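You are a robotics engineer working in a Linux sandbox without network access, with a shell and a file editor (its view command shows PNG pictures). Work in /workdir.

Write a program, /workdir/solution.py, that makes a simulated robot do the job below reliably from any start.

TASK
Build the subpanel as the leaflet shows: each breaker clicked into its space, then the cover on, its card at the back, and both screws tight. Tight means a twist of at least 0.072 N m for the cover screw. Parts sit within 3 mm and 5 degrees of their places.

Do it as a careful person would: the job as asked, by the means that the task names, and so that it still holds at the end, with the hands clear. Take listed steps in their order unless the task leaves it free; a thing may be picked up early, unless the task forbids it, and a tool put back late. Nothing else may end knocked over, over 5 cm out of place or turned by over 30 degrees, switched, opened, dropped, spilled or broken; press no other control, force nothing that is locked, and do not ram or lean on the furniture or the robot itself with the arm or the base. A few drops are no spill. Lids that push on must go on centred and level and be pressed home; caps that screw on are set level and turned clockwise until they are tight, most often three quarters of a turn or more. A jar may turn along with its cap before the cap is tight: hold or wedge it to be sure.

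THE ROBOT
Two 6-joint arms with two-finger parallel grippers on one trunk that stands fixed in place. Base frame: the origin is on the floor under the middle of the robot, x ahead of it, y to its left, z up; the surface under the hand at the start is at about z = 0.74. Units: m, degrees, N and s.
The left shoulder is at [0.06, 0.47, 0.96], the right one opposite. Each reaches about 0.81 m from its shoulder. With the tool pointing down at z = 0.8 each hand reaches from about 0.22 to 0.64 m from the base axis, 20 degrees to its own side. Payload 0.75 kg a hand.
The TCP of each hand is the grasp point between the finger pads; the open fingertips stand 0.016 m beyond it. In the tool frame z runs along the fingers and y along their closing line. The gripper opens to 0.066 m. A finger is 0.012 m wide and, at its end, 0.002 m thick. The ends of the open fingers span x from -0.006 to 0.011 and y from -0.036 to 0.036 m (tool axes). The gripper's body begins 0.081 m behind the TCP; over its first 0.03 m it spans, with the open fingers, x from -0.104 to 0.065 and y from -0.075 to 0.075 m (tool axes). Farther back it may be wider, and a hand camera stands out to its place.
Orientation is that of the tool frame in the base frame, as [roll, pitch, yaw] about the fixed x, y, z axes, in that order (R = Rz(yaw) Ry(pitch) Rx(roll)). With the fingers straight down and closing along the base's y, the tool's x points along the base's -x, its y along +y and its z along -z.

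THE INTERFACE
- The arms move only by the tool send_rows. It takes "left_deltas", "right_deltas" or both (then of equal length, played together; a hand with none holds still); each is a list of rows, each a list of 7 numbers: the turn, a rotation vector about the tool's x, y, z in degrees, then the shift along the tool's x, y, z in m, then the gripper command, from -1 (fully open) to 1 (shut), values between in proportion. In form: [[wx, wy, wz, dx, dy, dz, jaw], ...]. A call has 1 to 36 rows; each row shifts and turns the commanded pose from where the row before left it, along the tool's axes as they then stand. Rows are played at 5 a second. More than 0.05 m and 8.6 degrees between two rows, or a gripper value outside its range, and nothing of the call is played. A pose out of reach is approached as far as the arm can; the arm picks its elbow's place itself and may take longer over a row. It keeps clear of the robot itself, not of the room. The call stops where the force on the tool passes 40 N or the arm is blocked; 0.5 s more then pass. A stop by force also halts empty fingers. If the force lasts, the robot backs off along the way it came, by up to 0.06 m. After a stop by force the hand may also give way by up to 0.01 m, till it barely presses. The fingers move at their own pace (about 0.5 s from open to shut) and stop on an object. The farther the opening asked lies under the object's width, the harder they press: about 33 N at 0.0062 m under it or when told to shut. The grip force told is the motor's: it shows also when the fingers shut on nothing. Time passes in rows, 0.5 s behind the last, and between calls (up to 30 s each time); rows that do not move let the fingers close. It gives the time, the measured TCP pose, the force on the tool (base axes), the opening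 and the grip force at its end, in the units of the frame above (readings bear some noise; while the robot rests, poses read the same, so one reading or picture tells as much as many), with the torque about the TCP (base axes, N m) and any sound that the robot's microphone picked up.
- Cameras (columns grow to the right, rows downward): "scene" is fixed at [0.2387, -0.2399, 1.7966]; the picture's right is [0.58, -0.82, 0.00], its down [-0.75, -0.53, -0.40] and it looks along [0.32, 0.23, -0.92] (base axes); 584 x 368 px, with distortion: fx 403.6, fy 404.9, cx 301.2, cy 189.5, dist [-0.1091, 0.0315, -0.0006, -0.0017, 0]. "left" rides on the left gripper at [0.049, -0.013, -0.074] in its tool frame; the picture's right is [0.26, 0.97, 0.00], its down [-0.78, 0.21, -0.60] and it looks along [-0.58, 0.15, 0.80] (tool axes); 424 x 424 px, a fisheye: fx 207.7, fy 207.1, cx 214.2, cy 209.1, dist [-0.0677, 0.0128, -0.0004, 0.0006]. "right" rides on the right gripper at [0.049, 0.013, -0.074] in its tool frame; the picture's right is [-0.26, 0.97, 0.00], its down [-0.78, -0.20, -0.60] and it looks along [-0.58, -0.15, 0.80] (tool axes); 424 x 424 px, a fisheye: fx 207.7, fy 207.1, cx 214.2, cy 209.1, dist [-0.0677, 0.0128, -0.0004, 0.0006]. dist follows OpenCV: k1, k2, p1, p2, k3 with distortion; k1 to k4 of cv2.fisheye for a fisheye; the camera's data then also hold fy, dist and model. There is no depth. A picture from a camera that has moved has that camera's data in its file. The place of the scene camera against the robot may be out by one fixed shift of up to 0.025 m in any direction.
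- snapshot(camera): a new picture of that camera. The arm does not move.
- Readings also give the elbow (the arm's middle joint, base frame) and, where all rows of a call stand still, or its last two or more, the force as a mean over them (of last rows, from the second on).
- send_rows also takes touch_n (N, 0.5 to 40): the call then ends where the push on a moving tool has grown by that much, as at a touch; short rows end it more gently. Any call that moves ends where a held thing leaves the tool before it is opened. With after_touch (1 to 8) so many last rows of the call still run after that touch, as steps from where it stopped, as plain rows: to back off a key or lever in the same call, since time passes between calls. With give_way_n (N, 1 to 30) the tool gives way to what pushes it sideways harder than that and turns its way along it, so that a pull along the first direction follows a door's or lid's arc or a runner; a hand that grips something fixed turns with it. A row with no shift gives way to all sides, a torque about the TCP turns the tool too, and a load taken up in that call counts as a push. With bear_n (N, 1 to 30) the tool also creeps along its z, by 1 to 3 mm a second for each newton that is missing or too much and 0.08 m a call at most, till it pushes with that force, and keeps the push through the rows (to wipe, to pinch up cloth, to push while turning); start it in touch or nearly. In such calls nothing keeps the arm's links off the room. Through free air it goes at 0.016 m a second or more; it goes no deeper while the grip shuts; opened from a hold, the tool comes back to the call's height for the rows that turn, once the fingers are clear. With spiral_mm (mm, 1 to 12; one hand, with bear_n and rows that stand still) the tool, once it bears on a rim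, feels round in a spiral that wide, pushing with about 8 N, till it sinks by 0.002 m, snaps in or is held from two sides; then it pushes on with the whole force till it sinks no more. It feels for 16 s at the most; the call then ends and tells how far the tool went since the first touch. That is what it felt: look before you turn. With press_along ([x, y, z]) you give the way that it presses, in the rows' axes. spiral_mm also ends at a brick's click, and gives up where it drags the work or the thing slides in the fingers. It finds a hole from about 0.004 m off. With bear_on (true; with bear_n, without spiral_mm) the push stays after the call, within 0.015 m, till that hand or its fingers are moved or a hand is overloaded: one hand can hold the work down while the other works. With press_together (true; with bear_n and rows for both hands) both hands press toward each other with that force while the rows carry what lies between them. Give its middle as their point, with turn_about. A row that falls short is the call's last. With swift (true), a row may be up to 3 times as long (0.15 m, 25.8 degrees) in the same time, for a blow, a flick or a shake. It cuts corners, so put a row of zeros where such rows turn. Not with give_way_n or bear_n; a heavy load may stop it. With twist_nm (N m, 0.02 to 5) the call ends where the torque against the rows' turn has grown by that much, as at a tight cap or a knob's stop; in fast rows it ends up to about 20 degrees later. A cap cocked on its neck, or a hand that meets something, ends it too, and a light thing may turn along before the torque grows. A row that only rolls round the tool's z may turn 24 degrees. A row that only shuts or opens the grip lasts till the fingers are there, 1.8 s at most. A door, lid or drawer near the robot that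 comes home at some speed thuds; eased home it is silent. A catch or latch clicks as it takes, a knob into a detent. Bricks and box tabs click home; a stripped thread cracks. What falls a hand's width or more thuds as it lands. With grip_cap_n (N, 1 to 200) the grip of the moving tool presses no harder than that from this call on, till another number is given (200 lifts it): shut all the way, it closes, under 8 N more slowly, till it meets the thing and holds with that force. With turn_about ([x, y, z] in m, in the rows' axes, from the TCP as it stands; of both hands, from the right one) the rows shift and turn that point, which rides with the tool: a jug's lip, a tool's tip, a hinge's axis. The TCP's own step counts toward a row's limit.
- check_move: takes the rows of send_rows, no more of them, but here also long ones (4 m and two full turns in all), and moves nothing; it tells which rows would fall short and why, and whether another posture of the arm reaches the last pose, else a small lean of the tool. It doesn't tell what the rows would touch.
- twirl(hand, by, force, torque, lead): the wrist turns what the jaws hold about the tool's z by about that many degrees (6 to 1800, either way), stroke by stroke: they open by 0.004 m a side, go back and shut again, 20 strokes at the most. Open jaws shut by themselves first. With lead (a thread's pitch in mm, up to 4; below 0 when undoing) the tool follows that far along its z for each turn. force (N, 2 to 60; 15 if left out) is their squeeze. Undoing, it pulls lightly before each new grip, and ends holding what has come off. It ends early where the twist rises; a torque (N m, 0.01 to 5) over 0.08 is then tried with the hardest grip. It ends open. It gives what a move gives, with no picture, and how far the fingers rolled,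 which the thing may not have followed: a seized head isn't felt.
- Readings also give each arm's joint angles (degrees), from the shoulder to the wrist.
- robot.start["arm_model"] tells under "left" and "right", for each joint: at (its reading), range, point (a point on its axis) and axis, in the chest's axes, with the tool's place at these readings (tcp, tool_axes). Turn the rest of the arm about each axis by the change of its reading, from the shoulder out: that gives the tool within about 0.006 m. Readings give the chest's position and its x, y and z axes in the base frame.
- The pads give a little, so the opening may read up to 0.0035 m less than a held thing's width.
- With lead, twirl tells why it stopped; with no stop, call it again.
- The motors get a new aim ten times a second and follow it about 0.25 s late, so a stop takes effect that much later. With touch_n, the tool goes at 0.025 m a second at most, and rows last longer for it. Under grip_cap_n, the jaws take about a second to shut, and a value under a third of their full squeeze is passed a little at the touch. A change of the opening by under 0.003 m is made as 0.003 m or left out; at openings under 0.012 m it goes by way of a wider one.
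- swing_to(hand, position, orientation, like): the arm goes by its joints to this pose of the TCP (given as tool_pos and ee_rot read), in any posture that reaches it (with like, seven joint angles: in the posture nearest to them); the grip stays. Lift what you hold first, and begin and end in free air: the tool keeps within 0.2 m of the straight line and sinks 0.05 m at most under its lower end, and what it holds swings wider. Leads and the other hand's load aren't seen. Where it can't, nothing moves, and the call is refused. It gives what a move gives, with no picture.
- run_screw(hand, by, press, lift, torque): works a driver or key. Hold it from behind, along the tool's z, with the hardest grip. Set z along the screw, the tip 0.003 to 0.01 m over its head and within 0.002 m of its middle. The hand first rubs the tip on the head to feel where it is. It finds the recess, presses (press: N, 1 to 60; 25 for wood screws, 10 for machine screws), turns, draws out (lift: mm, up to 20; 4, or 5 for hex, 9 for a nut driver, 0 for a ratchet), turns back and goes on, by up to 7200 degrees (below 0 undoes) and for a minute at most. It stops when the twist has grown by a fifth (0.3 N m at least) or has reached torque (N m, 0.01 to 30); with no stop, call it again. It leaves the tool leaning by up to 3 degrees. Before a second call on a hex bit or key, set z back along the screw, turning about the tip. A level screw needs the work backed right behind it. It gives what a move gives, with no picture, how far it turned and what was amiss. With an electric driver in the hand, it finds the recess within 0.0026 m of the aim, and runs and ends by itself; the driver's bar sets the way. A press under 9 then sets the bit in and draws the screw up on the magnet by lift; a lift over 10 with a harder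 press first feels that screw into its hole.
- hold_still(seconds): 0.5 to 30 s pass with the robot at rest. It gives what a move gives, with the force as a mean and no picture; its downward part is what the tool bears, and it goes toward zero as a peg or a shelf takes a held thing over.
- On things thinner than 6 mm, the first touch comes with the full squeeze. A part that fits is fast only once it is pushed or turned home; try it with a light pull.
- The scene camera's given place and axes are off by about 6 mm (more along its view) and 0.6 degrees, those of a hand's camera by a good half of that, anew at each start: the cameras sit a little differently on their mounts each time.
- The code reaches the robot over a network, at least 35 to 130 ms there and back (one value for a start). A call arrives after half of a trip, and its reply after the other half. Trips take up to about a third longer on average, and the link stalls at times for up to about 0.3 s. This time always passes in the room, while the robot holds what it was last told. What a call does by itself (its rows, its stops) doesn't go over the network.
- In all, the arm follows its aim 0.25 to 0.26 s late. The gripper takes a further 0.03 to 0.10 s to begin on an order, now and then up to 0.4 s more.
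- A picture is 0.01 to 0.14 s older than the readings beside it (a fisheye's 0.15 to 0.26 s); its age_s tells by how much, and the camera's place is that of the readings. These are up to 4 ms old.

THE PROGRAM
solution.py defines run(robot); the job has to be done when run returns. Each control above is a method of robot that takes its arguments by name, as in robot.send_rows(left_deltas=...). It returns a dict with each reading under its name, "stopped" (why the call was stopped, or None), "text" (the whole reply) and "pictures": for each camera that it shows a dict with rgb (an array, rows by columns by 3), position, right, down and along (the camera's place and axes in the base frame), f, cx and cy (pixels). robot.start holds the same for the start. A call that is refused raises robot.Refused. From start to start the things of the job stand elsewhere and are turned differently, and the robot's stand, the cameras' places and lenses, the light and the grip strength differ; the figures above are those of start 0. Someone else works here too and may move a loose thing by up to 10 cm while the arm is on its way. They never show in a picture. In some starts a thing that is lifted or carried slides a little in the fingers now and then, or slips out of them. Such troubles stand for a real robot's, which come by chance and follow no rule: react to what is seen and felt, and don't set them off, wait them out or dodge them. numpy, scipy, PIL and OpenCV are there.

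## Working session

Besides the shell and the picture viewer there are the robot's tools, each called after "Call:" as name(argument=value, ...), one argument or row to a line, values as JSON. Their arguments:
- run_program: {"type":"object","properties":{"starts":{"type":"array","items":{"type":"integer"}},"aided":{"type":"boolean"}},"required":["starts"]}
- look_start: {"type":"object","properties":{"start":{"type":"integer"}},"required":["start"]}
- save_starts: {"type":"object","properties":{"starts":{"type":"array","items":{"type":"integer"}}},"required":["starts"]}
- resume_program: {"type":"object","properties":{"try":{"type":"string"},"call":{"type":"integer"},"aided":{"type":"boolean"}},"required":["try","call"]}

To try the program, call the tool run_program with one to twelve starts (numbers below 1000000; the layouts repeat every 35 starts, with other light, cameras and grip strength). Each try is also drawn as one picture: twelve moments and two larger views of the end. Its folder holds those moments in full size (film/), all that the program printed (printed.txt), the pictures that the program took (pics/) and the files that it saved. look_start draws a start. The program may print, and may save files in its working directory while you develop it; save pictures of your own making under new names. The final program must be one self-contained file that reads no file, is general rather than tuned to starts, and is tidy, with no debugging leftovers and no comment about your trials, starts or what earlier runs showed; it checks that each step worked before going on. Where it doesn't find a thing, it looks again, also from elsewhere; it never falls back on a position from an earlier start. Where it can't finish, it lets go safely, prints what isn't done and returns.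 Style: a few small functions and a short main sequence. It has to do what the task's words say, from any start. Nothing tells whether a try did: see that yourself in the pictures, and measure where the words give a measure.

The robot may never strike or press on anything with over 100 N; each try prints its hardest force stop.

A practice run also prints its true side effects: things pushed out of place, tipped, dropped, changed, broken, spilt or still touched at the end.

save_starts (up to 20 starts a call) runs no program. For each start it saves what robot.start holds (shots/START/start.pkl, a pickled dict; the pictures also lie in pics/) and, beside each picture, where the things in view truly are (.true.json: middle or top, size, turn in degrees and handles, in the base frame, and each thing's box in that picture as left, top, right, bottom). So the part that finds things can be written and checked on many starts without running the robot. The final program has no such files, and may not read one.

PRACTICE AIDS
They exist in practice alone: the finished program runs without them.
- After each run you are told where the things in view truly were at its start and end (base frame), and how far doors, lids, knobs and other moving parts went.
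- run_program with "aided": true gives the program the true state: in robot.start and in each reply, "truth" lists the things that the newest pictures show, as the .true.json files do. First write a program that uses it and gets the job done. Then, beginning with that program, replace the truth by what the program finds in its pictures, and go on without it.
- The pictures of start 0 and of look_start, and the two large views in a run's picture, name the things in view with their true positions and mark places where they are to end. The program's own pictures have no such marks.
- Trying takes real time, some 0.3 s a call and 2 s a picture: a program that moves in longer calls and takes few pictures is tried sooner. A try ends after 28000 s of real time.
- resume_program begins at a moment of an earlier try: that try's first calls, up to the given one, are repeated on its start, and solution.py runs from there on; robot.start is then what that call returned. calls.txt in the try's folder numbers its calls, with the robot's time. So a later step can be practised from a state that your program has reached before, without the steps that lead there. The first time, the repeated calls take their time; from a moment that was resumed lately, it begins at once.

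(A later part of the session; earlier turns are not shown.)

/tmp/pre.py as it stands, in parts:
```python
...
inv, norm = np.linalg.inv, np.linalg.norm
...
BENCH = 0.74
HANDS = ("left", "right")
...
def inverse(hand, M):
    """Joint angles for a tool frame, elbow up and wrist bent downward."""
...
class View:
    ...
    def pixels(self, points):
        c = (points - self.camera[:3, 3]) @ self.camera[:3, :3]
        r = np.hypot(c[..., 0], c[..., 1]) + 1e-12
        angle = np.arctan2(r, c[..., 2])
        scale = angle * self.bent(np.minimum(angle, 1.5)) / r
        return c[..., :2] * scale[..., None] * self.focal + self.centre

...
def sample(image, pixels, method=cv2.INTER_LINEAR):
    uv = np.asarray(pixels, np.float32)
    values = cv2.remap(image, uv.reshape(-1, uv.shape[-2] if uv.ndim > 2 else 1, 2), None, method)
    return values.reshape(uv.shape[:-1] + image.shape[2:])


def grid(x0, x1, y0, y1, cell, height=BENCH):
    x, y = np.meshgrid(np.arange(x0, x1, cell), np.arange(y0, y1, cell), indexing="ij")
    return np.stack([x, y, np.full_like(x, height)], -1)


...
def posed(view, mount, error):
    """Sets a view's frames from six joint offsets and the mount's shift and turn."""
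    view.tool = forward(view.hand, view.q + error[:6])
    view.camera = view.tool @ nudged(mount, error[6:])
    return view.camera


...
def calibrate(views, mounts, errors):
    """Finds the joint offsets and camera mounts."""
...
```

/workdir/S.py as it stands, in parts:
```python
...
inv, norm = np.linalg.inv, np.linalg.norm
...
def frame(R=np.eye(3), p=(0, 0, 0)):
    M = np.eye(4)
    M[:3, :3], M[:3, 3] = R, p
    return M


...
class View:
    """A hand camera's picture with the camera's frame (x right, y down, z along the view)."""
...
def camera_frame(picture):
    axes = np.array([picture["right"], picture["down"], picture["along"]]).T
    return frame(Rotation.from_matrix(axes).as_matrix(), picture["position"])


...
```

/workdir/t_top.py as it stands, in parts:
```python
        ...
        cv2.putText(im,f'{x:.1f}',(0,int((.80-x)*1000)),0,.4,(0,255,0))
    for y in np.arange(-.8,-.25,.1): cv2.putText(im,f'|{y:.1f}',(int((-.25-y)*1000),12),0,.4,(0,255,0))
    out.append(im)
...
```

Call:
run_program(
  starts=[176,178,180,183,186,188,191,193,194,195,196,197],
)

```text
start 176: the program ran to its end; ended at 6075 s after 3092 calls; force stops 3, the hardest at 48 N; side effects: none; picture: runs/056_start176/film.png
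truly, at the start (base frame, m): panel cover middle [0.64, 0.417, 0.756], turned 0.0 degrees; double breaker middle [0.64, -0.21, 0.765], turned 104.0 degrees; single breaker middle [0.507, 0.195, 0.782], turned -70.0 degrees; single breaker middle [0.363, -0.173, 0.752], turned 145.0 degrees; single breaker middle [0.472, 0.241, 0.752], turned 10.0 degrees; single breaker middle [0.512, -0.278, 0.782], turned -89.0 degrees; single breaker middle [0.336, 0.227, 0.752], turned -45.0 degrees; single breaker middle [0.413, -0.386, 0.752], turned 157.0 degrees; panel screwdriver middle [0.403, 0.045, 0.755], turned -83.0 degrees; subpanel box middle [0.57, 0.0, 0.777], turned -90.0 degrees; cover screw holder middle [0.6, -0.33, 0.749], turned -90.0 degrees
truly, at the end (base frame, m): panel cover middle [0.328, -0.166, 0.821], turned -84.0 degrees; double breaker middle [0.321, -0.09, 0.794], turned -85.0 degrees; single breaker middle [0.336, -0.254, 0.794], turned -85.0 degrees; single breaker middle [0.327, -0.153, 0.794], turned -85.0 degrees; single breaker middle [0.329, -0.178, 0.794], turned -85.0 degrees; single breaker middle [0.324, -0.128, 0.794], turned -85.0 degrees; single breaker middle [0.334, -0.229, 0.794], turned -85.0 degrees; single breaker middle [0.332, -0.204, 0.794], turned -85.0 degrees; cover screw middle [0.34, -0.287, 0.812], turned 139.0 degrees; panel screwdriver middle [0.289, -0.555, 0.755], turned 87.0 degrees; cover screw holder middle [0.6, -0.33, 0.749], turned -90.0 degrees; subpanel box middle [0.328, -0.166, 0.777], turned -85.0 degrees
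something is in the right hand's way; looking again
the screw is not in the fingers; looking again
no screw can be taken; looking again
no screw can be taken; looking again
no screw can be taken; looking again
no screw can be taken; looking again
no screw can be taken; looking again
no screw can be taken; looking again
no screw can be taken; looking again
no screw can be taken; looking again
no screw can be taken; looking again
no screw can be taken; looking again
no screw can be taken; looking again
no screw can be taken; looking again
no screw can be taken; looking again
not done: the screws, putting the screwdriver down, the last look at the panel

start 178: the program ran to its end; ended at 2765 s after 1317 calls; force stops 1, the hardest at 40 N; side effects: none; picture: runs/056_start178/film.png
truly, at the start (base frame, m): panel cover middle [0.741, 0.255, 0.756], turned -93.0 degrees; double breaker middle [0.613, -0.279, 0.765], turned -103.0 degrees; single breaker middle [0.351, 0.072, 0.752], turned 170.0 degrees; single breaker middle [0.318, -0.172, 0.752], turned 159.0 degrees; single breaker middle [0.577, 0.188, 0.752], turned 107.0 degrees; single breaker middle [0.449, -0.383, 0.752], turned -173.0 degrees; single breaker middle [0.4, 0.312, 0.752], turned 80.0 degrees; single breaker middle [0.437, -0.539, 0.752], turned -62.0 degrees; cover screw middle [0.584, -0.418, 0.743], turned -43.0 degrees; panel screwdriver middle [0.417, -0.093, 0.755], turned -91.0 degrees; subpanel box middle [0.57, -0.1, 0.777], turned -90.0 degrees; leaflet middle [0.805, -0.138, 0.873], turned -84.0 degrees
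truly, at the end (base frame, m): panel cover middle [0.318, -0.177, 0.821], turned -92.0 degrees; double breaker middle [0.32, -0.101, 0.794], turned -92.0 degrees; single breaker middle [0.315, -0.266, 0.794], turned -92.0 degrees; single breaker middle [0.318, -0.164, 0.794], turned -92.0 degrees; single breaker middle [0.317, -0.19, 0.794], turned -92.0 degrees; single breaker middle [0.319, -0.139, 0.794], turned -92.0 degrees; single breaker middle [0.316, -0.24, 0.794], turned -92.0 degrees; single breaker middle [0.316, -0.215, 0.794], turned -92.0 degrees; cover screw middle [0.322, -0.055, 0.809], turned 60.0 degrees; cover screw middle [0.314, -0.299, 0.809], turned -110.0 degrees; panel screwdriver middle [0.273, -0.579, 0.755], turned 135.0 degrees; subpanel box middle [0.318, -0.177, 0.777], turned -92.0 degrees; cover screw holder middle [0.66, -0.457, 0.749], turned -102.0 degrees
the left arm was stopped on its way; looking again
the left arm was stopped on its way; looking again

start 180: the program ran to its end; ended at 2703 s after 1340 calls; force stops 0; side effects: none; picture: runs/056_start180/film.png
truly, at the start (base frame, m): panel cover middle [0.702, 0.285, 0.756], turned -89.0 degrees; double breaker middle [0.648, -0.27, 0.765], turned -49.0 degrees; single breaker middle [0.343, 0.03, 0.752], turned -104.0 degrees; single breaker middle [0.549, -0.226, 0.752], turned -85.0 degrees; single breaker middle [0.533, 0.19, 0.752], turned -68.0 degrees; single breaker middle [0.327, -0.242, 0.752], turned -122.0 degrees; single breaker middle [0.341, 0.327, 0.752], turned -124.0 degrees; single breaker middle [0.394, -0.374, 0.752], turned -22.0 degrees; panel screwdriver middle [0.438, -0.062, 0.755], turned -83.0 degrees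; subpanel box middle [0.57, -0.05, 0.777], turned -90.0 degrees
truly, at the end (base frame, m): panel cover middle [0.318, -0.174, 0.821], turned -85.0 degrees; double breaker middle [0.312, -0.097, 0.794], turned -85.0 degrees; single breaker middle [0.328, -0.262, 0.794], turned -85.0 degrees; single breaker middle [0.318, -0.16, 0.794], turned -85.0 degrees; single breaker middle [0.32, -0.186, 0.794], turned -85.0 degrees; single breaker middle [0.316, -0.135, 0.794], turned -85.0 degrees; single breaker middle [0.325, -0.236, 0.794], turned -85.0 degrees; single breaker middle [0.323, -0.211, 0.794], turned -85.0 degrees; cover screw middle [0.331, -0.295, 0.809], turned -97.0 degrees; cover screw middle [0.308, -0.052, 0.809], turned -79.0 degrees; panel screwdriver middle [0.284, -0.574, 0.755], turned -135.0 degrees; cover screw holder middle [0.6, -0.38, 0.749], turned -90.0 degrees; subpanel box middle [0.319, -0.173, 0.777], turned -85.0 degrees
something is in the right hand's way; looking again

start 183: the program ran to its end; ended at 3350 s after 1603 calls; force stops 5, the hardest at 52 N; side effects: none; picture: runs/056_start183/film.png
truly, at the start (base frame, m): panel cover middle [0.7, 0.253, 0.756], turned 71.0 degrees; double breaker middle [0.595, -0.357, 0.765], turned -44.0 degrees; single breaker middle [0.349, -0.031, 0.752], turned -85.0 degrees; single breaker middle [0.302, -0.222, 0.752], turned -32.0 degrees; single breaker middle [0.437, 0.117, 0.782], turned -91.0 degrees; single breaker middle [0.352, -0.362, 0.752], turned -80.0 degrees; single breaker middle [0.329, 0.179, 0.752], turned 27.0 degrees; single breaker middle [0.47, -0.511, 0.782], turned -74.0 degrees; cover screw middle [0.454, -0.438, 0.743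], turned 98.0 degrees; panel screwdriver middle [0.452, -0.116, 0.755], turned -90.0 degrees; subpanel box middle [0.57, -0.15, 0.777], turned -90.0 degrees
truly, at the end (base frame, m): panel cover middle [0.312, -0.164, 0.821], turned -92.0 degrees; double breaker middle [0.315, -0.088, 0.794], turned -92.0 degrees; single breaker middle [0.311, -0.202, 0.794], turned -92.0 degrees; single breaker middle [0.313, -0.151, 0.794], turned -92.0 degrees; single breaker middle [0.312, -0.177, 0.794], turned -92.0 degrees; single breaker middle [0.309, -0.253, 0.794], turned -92.0 degrees; single breaker middle [0.31, -0.228, 0.794], turned -92.0 degrees; single breaker middle [0.314, -0.126, 0.794], turned -92.0 degrees; cover screw middle [0.308, -0.286, 0.809], turned -79.0 degrees; cover screw middle [0.316, -0.042, 0.809], turned -113.0 degrees; panel screwdriver middle [0.275, -0.574, 0.755], turned 137.0 degrees; cover screw holder middle [0.6, -0.48, 0.749], turned -90.0 degrees; subpanel box middle [0.312, -0.164, 0.777], turned -92.0 degrees

start 186: the program ran to its end; ended at 6411 s after 3152 calls; force stops 9, the hardest at 54 N; side effects: none; picture: runs/056_start186/film.png
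truly, at the start (base frame, m): panel cover middle [0.659, 0.299, 0.756], turned -78.0 degrees; double breaker middle [0.554, -0.278, 0.765], turned -175.0 degrees; single breaker middle [0.326, 0.089, 0.752], turned -173.0 degrees; single breaker middle [0.363, -0.261, 0.752], turned 156.0 degrees; single breaker middle [0.487, 0.171, 0.782], turned -106.0 degrees; single breaker middle [0.478, -0.317, 0.782], turned 2.0 degrees; single breaker middle [0.384, 0.289, 0.752], turned -174.0 degrees; single breaker middle [0.513, -0.459, 0.752], turned 174.0 degrees; panel screwdriver middle [0.448, -0.045, 0.755], turned -93.0 degrees; subpanel box middle [0.57, -0.05, 0.777], turned -90.0 degrees
truly, at the end (base frame, m): panel cover middle [0.323, -0.235, 0.836], turned -78.0 degrees; double breaker middle [0.332, -0.141, 0.795], turned -83.0 degrees; single breaker middle [0.352, -0.304, 0.794], turned -83.0 degrees; single breaker middle [0.34, -0.204, 0.794], turned -83.0 degrees; single breaker middle [0.343, -0.229, 0.794], turned -83.0 degrees; single breaker middle [0.337, -0.178, 0.794], turned -83.0 degrees; single breaker middle [0.349, -0.279, 0.794], turned -83.0 degrees; single breaker middle [0.346, -0.254, 0.794], turned -83.0 degrees; cover screw middle [0.338, -0.394, 0.743], turned 56.0 degrees; cover screw middle [0.31, -0.368, 0.743], turned 163.0 degrees; panel screwdriver middle [0.288, -0.572, 0.755], turned 90.0 degrees; subpanel box middle [0.341, -0.216, 0.777], turned -83.0 degrees; cover screw holder middle [0.6, -0.38, 0.749], turned -90.0 degrees
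the screw is not in its hole; looking again
the screw is not in the fingers; looking again
the screw is not in the fingers; looking again
the screw is not in its hole; looking again
the screw is not in its hole; looking again
the screw is not in the fingers; looking again
the right arm was stopped on its way; looking again
the box is not where it was; looking again
the screw is not in the fingers; looking again
the screw is not where it was; looking again
the right arm was stopped on its way; looking again
something is in the right hand's way; looking again
the right arm was stopped on its way; looking again
the right arm was stopped on its way; looking again
not done: the screws, putting the screwdriver down, the last look at the panel

start 188: the program ran to its end; ended at 3015 s after 1488 calls; force stops 1, the hardest at 40 N; side effects: none; picture: runs/056_start188/film.png
truly, at the start (base frame, m): panel cover middle [0.683, 0.28, 0.756], turned -159.0 degrees; double breaker middle [0.61, -0.247, 0.765], turned -83.0 degrees; single breaker middle [0.41, 0.102, 0.782], turned -75.0 degrees; single breaker middle [0.345, -0.206, 0.752], turned -84.0 degrees; single breaker middle [0.329, 0.193, 0.752], turned -109.0 degrees; single breaker middle [0.417, -0.342, 0.752], turned -80.0 degrees; single breaker middle [0.454, 0.244, 0.752], turned 60.0 degrees; single breaker middle [0.495, -0.521, 0.752], turned 103.0 degrees; panel screwdriver middle [0.441, -0.097, 0.755], turned -81.0 degrees; subpanel box middle [0.57, -0.05, 0.777], turned -90.0 degrees; cover screw holder middle [0.6, -0.38, 0.749], turned -90.0 degrees
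truly, at the end (base frame, m): panel cover middle [0.325, -0.171, 0.821], turned -93.0 degrees; double breaker middle [0.328, -0.095, 0.794], turned -93.0 degrees; single breaker middle [0.326, -0.133, 0.794], turned -93.0 degrees; single breaker middle [0.325, -0.158, 0.794], turned -93.0 degrees; single breaker middle [0.324, -0.183, 0.794], turned -93.0 degrees; single breaker middle [0.323, -0.209, 0.794], turned -93.0 degrees; single breaker middle [0.321, -0.234, 0.794], turned -93.0 degrees; single breaker middle [0.32, -0.26, 0.794], turned -93.0 degrees; cover screw middle [0.33, -0.049, 0.809], turned -82.0 degrees; cover screw middle [0.319, -0.293, 0.809], turned -84.0 degrees; panel screwdriver middle [0.274, -0.58, 0.755], turned 134.0 degrees; cover screw holder middle [0.6, -0.38, 0.749], turned -90.0 degrees; subpanel box middle [0.325, -0.171, 0.777], turned -93.0 degrees
the blue is not where it was; looking again

start 191: the program ran to its end; ended at 2378 s after 1189 calls; force stops 0; side effects: none; picture: runs/056_start191/film.png
truly, at the start (base frame, m): panel cover middle [0.684, 0.424, 0.756], turned -114.0 degrees; double breaker middle [0.665, -0.193, 0.765], turned -1.0 degrees; single breaker middle [0.439, 0.285, 0.782], turned -88.0 degrees; single breaker middle [0.385, -0.124, 0.782], turned -73.0 degrees; single breaker middle [0.324, 0.193, 0.752], turned -52.0 degrees; single breaker middle [0.518, -0.194, 0.752], turned -101.0 degrees; single breaker middle [0.435, 0.427, 0.752], turned 30.0 degrees; single breaker middle [0.437, -0.346, 0.752], turned 107.0 degrees; cover screw middle [0.693, -0.319, 0.743], turned 177.0 degrees; panel screwdriver middle [0.436, 0.049, 0.755], turned -89.0 degrees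; subpanel box middle [0.57, 0.05, 0.777], turned -90.0 degrees; cover screw holder middle [0.6, -0.28, 0.749], turned -90.0 degrees
truly, at the end (base frame, m): panel cover middle [0.326, -0.177, 0.821], turned -84.0 degrees; double breaker middle [0.317, -0.102, 0.794], turned -84.0 degrees; single breaker middle [0.336, -0.266, 0.794], turned -84.0 degrees; single breaker middle [0.325, -0.165, 0.794], turned -84.0 degrees; single breaker middle [0.328, -0.19, 0.794], turned -84.0 degrees; single breaker middle [0.322, -0.14, 0.794], turned -84.0 degrees; single breaker middle [0.333, -0.241, 0.794], turned -83.0 degrees; single breaker middle [0.331, -0.215, 0.794], turned -84.0 degrees; cover screw middle [0.34, -0.299, 0.809], turned -118.0 degrees; cover screw middle [0.312, -0.056, 0.809], turned -17.0 degrees; panel screwdriver middle [0.327, -0.505, 0.755], turned 164.0 degrees; subpanel box middle [0.326, -0.177, 0.777], turned -83.0 degrees

start 193: the program ran to its end; ended at 4426 s after 2158 calls; force stops 0; side effects: none; picture: runs/056_start193/film.png
truly, at the start (base frame, m): panel cover middle [0.627, 0.263, 0.756], turned -85.0 degrees; double breaker middle [0.671, -0.255, 0.765], turned -29.0 degrees; single breaker middle [0.343, 0.077, 0.752], turned -37.0 degrees; single breaker middle [0.533, -0.252, 0.752], turned -17.0 degrees; single breaker middle [0.403, 0.198, 0.782], turned -113.0 degrees; single breaker middle [0.43, -0.266, 0.752], turned 84.0 degrees; single breaker middle [0.381, 0.306, 0.752], turned -23.0 degrees; single breaker middle [0.465, -0.429, 0.752], turned -18.0 degrees; panel screwdriver middle [0.455, -0.038, 0.755], turned -90.0 degrees
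truly, at the end (base frame, m): panel cover middle [0.315, -0.166, 0.821], turned -93.0 degrees; double breaker middle [0.32, -0.091, 0.794], turned -94.0 degrees; single breaker middle [0.311, -0.256, 0.794], turned -94.0 degrees; single breaker middle [0.317, -0.155, 0.794], turned -94.0 degrees; single breaker middle [0.315, -0.18, 0.794], turned -94.0 degrees; single breaker middle [0.318, -0.129, 0.794], turned -94.0 degrees; single breaker middle [0.312, -0.231, 0.794], turned -94.0 degrees; single breaker middle [0.314, -0.205, 0.794], turned -94.0 degrees; cover screw middle [0.309, -0.289, 0.812], turned -38.0 degrees; panel screwdriver middle [0.285, -0.571, 0.755], turned 90.0 degrees; cover screw holder middle [0.6, -0.38, 0.749], turned -90.0 degrees; subpanel box middle [0.316, -0.167, 0.777], turned -93.0 degrees
the left arm was stopped on its way; looking again
no screw can be taken; looking again
no screw can be taken; looking again
no screw can be taken; looking again
no screw can be taken; looking again
no screw can be taken; looking again
no screw can be taken; looking again
no screw can be taken; looking again
no screw can be taken; looking again
no screw can be taken; looking again
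no screw can be taken; looking again
no screw can be taken; looking again
no screw can be taken; looking again
no screw can be taken; looking again
no screw can be taken; looking again
not done: the screws, putting the screwdriver down, the last look at the panel

start 194: the program ran to its end; ended at 2326 s after 1156 calls; force stops 0; side effects: none; picture: runs/056_start194/film.png
truly, at the start (base frame, m): panel cover middle [0.613, 0.196, 0.756], turned -65.0 degrees; double breaker middle [0.662, -0.371, 0.765], turned 144.0 degrees; single breaker middle [0.349, -0.021, 0.752], turned -89.0 degrees; single breaker middle [0.46, -0.342, 0.752], turned -92.0 degrees; single breaker middle [0.384, 0.082, 0.752], turned 115.0 degrees; single breaker middle [0.492, -0.416, 0.782], turned -90.0 degrees; single breaker middle [0.386, 0.217, 0.752], turned 179.0 degrees; single breaker middle [0.479, -0.529, 0.752], turned -151.0 degrees; cover screw middle [0.622, -0.48, 0.76], turned -121.0 degrees; panel screwdriver middle [0.435, -0.147, 0.755], turned -89.0 degrees; subpanel box middle [0.57, -0.15, 0.777], turned -90.0 degrees
truly, at the end (base frame, m): panel cover middle [0.317, -0.168, 0.821], turned -92.0 degrees; double breaker middle [0.319, -0.093, 0.794], turned -92.0 degrees; single breaker middle [0.316, -0.207, 0.794], turned -92.0 degrees; single breaker middle [0.317, -0.156, 0.794], turned -92.0 degrees; single breaker middle [0.316, -0.181, 0.794], turned -92.0 degrees; single breaker middle [0.318, -0.131, 0.794], turned -92.0 degrees; single breaker middle [0.315, -0.232, 0.794], turned -92.0 degrees; single breaker middle [0.314, -0.258, 0.794], turned -92.0 degrees; cover screw middle [0.313, -0.291, 0.809],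 turned -116.0 degrees; cover screw middle [0.32, -0.047, 0.809], turned -92.0 degrees; panel screwdriver middle [0.277, -0.569, 0.755], turned 135.0 degrees; cover screw holder middle [0.611, -0.498, 0.749], turned -121.0 degrees; subpanel box middle [0.317, -0.169, 0.777], turned -92.0 degrees

start 195: the program ran to its end; ended at 3066 s after 1487 calls; force stops 1, the hardest at 40 N; side effects: none; picture: runs/056_start195/film.png
truly, at the start (base frame, m): panel cover middle [0.647, 0.319, 0.756], turned -92.0 degrees; double breaker middle [0.662, -0.231, 0.765], turned -180.0 degrees; single breaker middle [0.415, 0.198, 0.752], turned -105.0 degrees; single breaker middle [0.469, -0.204, 0.752], turned 144.0 degrees; single breaker middle [0.499, 0.324, 0.752], turned -160.0 degrees; single breaker middle [0.419, -0.282, 0.782], turned -100.0 degrees; single breaker middle [0.381, 0.388, 0.752], turned 109.0 degrees; single breaker middle [0.533, -0.324, 0.752], turned -4.0 degrees; cover screw middle [0.687, -0.322, 0.743], turned -45.0 degrees; cover screw holder middle [0.6, -0.33, 0.749], turned -90.0 degrees
truly, at the end (base frame, m): panel cover middle [0.334, -0.172, 0.821], turned -83.0 degrees; double breaker middle [0.325, -0.097, 0.794], turned -83.0 degrees; single breaker middle [0.344, -0.261, 0.794], turned -83.0 degrees; single breaker middle [0.332, -0.16, 0.794], turned -83.0 degrees; single breaker middle [0.335, -0.185, 0.794], turned -84.0 degrees; single breaker middle [0.329, -0.135, 0.794], turned -83.0 degrees; single breaker middle [0.341, -0.236, 0.794], turned -84.0 degrees; single breaker middle [0.338, -0.21, 0.794], turned -83.0 degrees; cover screw middle [0.348, -0.294, 0.809], turned -168.0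 degrees; cover screw middle [0.319, -0.051, 0.809], turned -19.0 degrees; panel screwdriver middle [0.296, -0.566, 0.755], turned -120.0 degrees; cover screw holder middle [0.6, -0.33, 0.749], turned -90.0 degrees; subpanel box middle [0.334, -0.173, 0.777], turned -83.0 degrees
the green is not in the fingers; looking again
the right arm was stopped on its way; looking again

start 196: the program ran to its end; ended at 2944 s after 1396 calls; force stops 0; side effects: none; picture: runs/056_start196/film.png
truly, at the start (base frame, m): panel cover middle [0.684, 0.367, 0.756], turned -3.0 degrees; double breaker middle [0.688, -0.289, 0.765], turned 31.0 degrees; single breaker middle [0.538, 0.173, 0.752], turned -148.0 degrees; single breaker middle [0.564, -0.252, 0.752], turned -77.0 degrees; single breaker middle [0.387, 0.145, 0.752], turned -156.0 degrees; single breaker middle [0.381, -0.313, 0.752], turned -153.0 degrees; single breaker middle [0.377, 0.392, 0.752], turned 0.0 degrees; single breaker middle [0.443, -0.482, 0.752], turned 154.0 degrees; panel screwdriver middle [0.399, -0.047, 0.755], turned -92.0 degrees; cover screw holder middle [0.555, -0.385, 0.749], turned -82.0 degrees; subpanel box middle [0.57, -0.05, 0.777], turned -90.0 degrees
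truly, at the end (base frame, m): panel cover middle [0.327, -0.174, 0.821], turned -86.0 degrees; double breaker middle [0.323, -0.097, 0.794], turned -86.0 degrees; single breaker middle [0.335, -0.261, 0.794], turned -86.0 degrees; single breaker middle [0.327, -0.16, 0.794], turned -86.0 degrees; single breaker middle [0.329, -0.185, 0.794], turned -86.0 degrees; single breaker middle [0.325, -0.135, 0.794], turned -86.0 degrees; single breaker middle [0.333, -0.236, 0.794], turned -86.0 degrees; single breaker middle [0.331, -0.211, 0.794], turned -86.0 degrees; cover screw middle [0.337, -0.294, 0.809], turned 81.0 degrees; cover screw middle [0.319, -0.051, 0.809], turned -70.0 degrees; panel screwdriver middle [0.273, -0.564, 0.755], turned 134.0 degrees; cover screw holder middle [0.554, -0.385, 0.749], turned -80.0 degrees; subpanel box middle [0.328, -0.173, 0.777], turned -86.0 degrees
the right arm was stopped on its way; looking again

start 197: the program ran to its end; ended at 2821 s after 1357 calls; force stops 0; side effects: none; picture: runs/056_start197/film.png
truly, at the start (base frame, m): panel cover middle [0.681, 0.33, 0.756], turned -110.0 degrees; double breaker middle [0.659, -0.247, 0.765], turned 96.0 degrees; single breaker middle [0.347, 0.043, 0.752], turned 115.0 degrees; single breaker middle [0.372, -0.252, 0.752], turned -26.0 degrees; single breaker middle [0.374, 0.236, 0.752], turned -140.0 degrees; single breaker middle [0.495, -0.272, 0.752], turned -11.0 degrees; single breaker middle [0.466, 0.378, 0.752], turned -73.0 degrees; single breaker middle [0.37, -0.455, 0.752], turned -106.0 degrees; panel screwdriver middle [0.455, -0.039, 0.755], turned -89.0 degrees; subpanel box middle [0.57, -0.05, 0.777], turned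 -90.0 degrees
truly, at the end (base frame, m): panel cover middle [0.316, -0.172, 0.821], turned -92.0 degrees; double breaker middle [0.32, -0.095, 0.794], turned -92.0 degrees; single breaker middle [0.319, -0.134, 0.794], turned -93.0 degrees; single breaker middle [0.318, -0.159, 0.794], turned -92.0 degrees; single breaker middle [0.317, -0.184, 0.794], turned -93.0 degrees; single breaker middle [0.314, -0.26, 0.794], turned -92.0 degrees; single breaker middle [0.315, -0.235, 0.794], turned -93.0 degrees; single breaker middle [0.316, -0.21, 0.794], turned -92.0 degrees; cover screw middle [0.313, -0.294, 0.809], turned -78.0 degrees; cover screw middle [0.322, -0.05, 0.809], turned -49.0 degrees; panel screwdriver middle [0.277, -0.57, 0.755], turned 92.0 degrees; cover screw holder middle [0.6, -0.38, 0.749], turned -90.0 degrees; subpanel box middle [0.317, -0.172, 0.777], turned -92.0 degrees
no screw can be taken; looking again
```

```bash
cd /workdir; cp solution.py solution_056.py; cp -r src src_056; cat > t_top2.py <<'E'
"""t_top2.py RUN lo hi [x0 x1 y0 y1 cell] : top view from a tidy run's pictures numbered lo..hi"""
import glob,os,json,sys,cv2,numpy as np
from S import *
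def load(f):
    p=json.load(open(f[:-4]+'.json'));p['rgb']=cv2.imread(f)[...,::-1].copy();v=View(p,'left' if 'left' in f else 'right',None,.066);v.camera=camera_frame(p);v.n=int(os.path.basename(f).split('_')[0]);return v
def pics(run,lo=0,hi=10**6):
    fs=[f for f in glob.glob(f'/workdir/runs/{run}/pics/*_[lr]*.png') if lo<=int(os.path.basename(f).split('_')[0])<=hi]
    V=sorted(map(load,fs),key=lambda v:v.n)
    for v in V:
        s=1 if v.hand=='right' else -1
        A=np.array([[-.26*s,.97,0],[-.78,-.205*s,-.6],[-.58,-.15*s,.8]]).T
        v.tool=v.camera@inv(frame(Rotation.from_matrix(A).as_matrix(),(.049,.013*s,-.074)))
    return V
if __name__=='__main__':
    V=pics(sys.argv[1],int(sys.argv[2]),int(sys.argv[3]))
    for v in V: print(v.n,v.hand[0],v.camera[:3,3].round(2),end='; ')
E
for s in 176 186 193; do echo $s; ls runs/056_start$s/pics/*.png | wc -l; grep -v -E "send_rows$|snapshot$|swing_to$" runs/056_start$s/calls.txt | head -20 | cut -c1-200; done
```

```text
176
710
186
733
193
556
```

View /workdir/runs/056_start186/film.png

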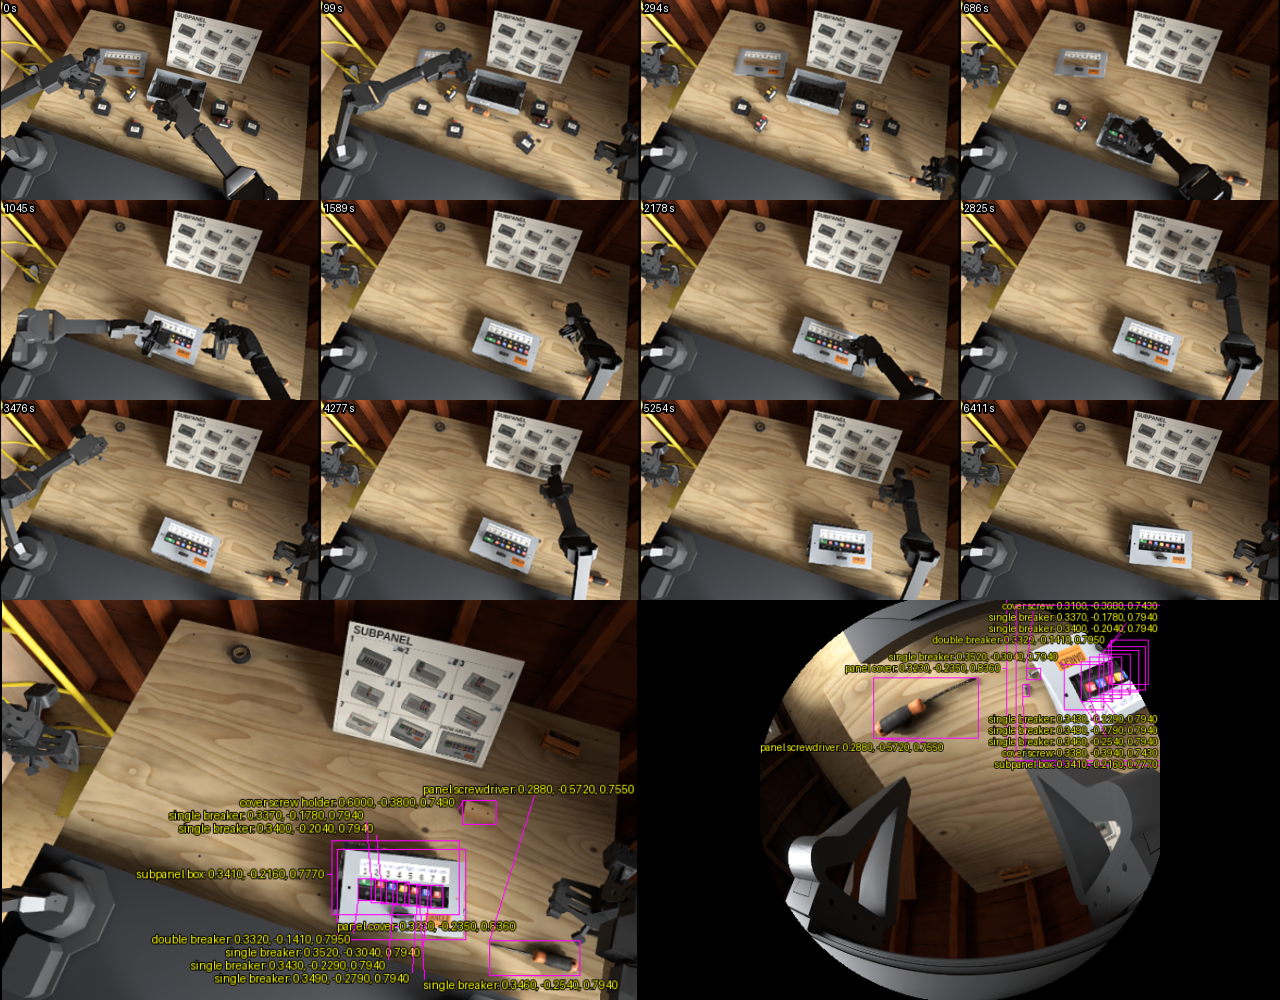

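```bash
cd /workdir && export OMP_NUM_THREADS=1; cat > t_sv.py <<'E'
from t_top2 import *
import pickle,S
def mounts():
    out={}
    for h,s in (('right',1),('left',-1)):
        A=np.array([[-.26*s,.97,0],[-.78,-.205*s,-.6],[-.58,-.15*s,.8]]).T
        out[h]=frame(Rotation.from_matrix(A).as_matrix(),(.049,.013*s,-.074))
    return out
def surveys(V):
    "index lists of 12 right + 12 left pictures, 3 calls apart"
    out=[];i=0
    while i+24<=len(V):
        W=V[i:i+24]
        if all(v.hand=='right' for v in W[:12]) and all(v.hand=='left' for v in W[12:]) and W[-1].n-W[0].n<90 and min(v.camera[2,3] for v in W)>.93: out.append(i);i+=24
        else: i+=1
    return out
def prepared(run):
    V=pics(run);m=mounts();idx=surveys(V)
    for v in V: v.q=inverse(v.hand,v.camera@inv(m[v.hand]))
    f=f'/tmp/{run}.err'
    if os.path.exists(f): e=pickle.load(open(f,'rb'))
    else:
        e={h:np.zeros(12) for h in HANDS};calibrate(V[idx[0]:idx[0]+24],m,e);pickle.dump(e,open(f,'wb'))
    for v in V: posed(v,m[v.hand],e[v.hand])
    return V,idx,e
def top(W,area=(.16,.86,-.80,.70),cell=.001,z=.003):
    P=grid(*area,cell,BENCH+z).astype(np.float32);acc=np.zeros(P.shape,np.float32);w=np.zeros(P.shape[:2],np.float32)
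    for v in W:
        uv=v.pixels(P);d=norm(P-v.camera[:3,3],axis=-1)
        k=sample(v.clear,uv)*(norm(uv-v.centre,axis=-1)<195)/d**8;acc+=sample(v.rgb,uv)*k[...,None];w+=k
    im=(acc/(w[...,None]+1e-9)).astype(np.uint8)[::-1,::-1,::-1].copy()
    for x in np.arange(.2,area[1],.1): cv2.putText(im,f'{x:.1f}',(0,int((area[1]-x)/cell)),0,.4,(0,255,0))
    for y in np.arange(-.8,area[3],.1): cv2.putText(im,f'|{y:.1f}',(int((area[3]-y)/cell),12),0,.4,(0,255,0))
    return im
if __name__=='__main__':
    run=sys.argv[1];V,idx,e=prepared(run);print(run,[V[i].n for i in idx])
    for k in sys.argv[2:]:
        i=idx[int(k)];cv2.imwrite(f'/tmp/top_{run}_{k}.png',top(V[i:i+24]))
E
(python3 t_sv.py 056_start176 0 -1 & python3 t_sv.py 056_start193 0 -1; wait); rm -f v/a.png v/b.png; python3 -c "
import cv2,numpy as np
for s,o in ((176,'a'),(193,'b')): cv2.imwrite(f'v/{o}.png',np.vstack([cv2.imread(f'/tmp/top_056_start{s}_{k}.png') for k in (0,-1)]))"
```

```text
056_start176 [164, 873, 1240, 1407, 1556, 1717, 1875, 2050, 2201, 2366, 2531, 2683, 2865, 3024]
056_start193 [638, 953, 1043, 1134, 1309, 1399, 1501, 1591, 1681, 1771, 1861, 1965, 2055, 2145]
```

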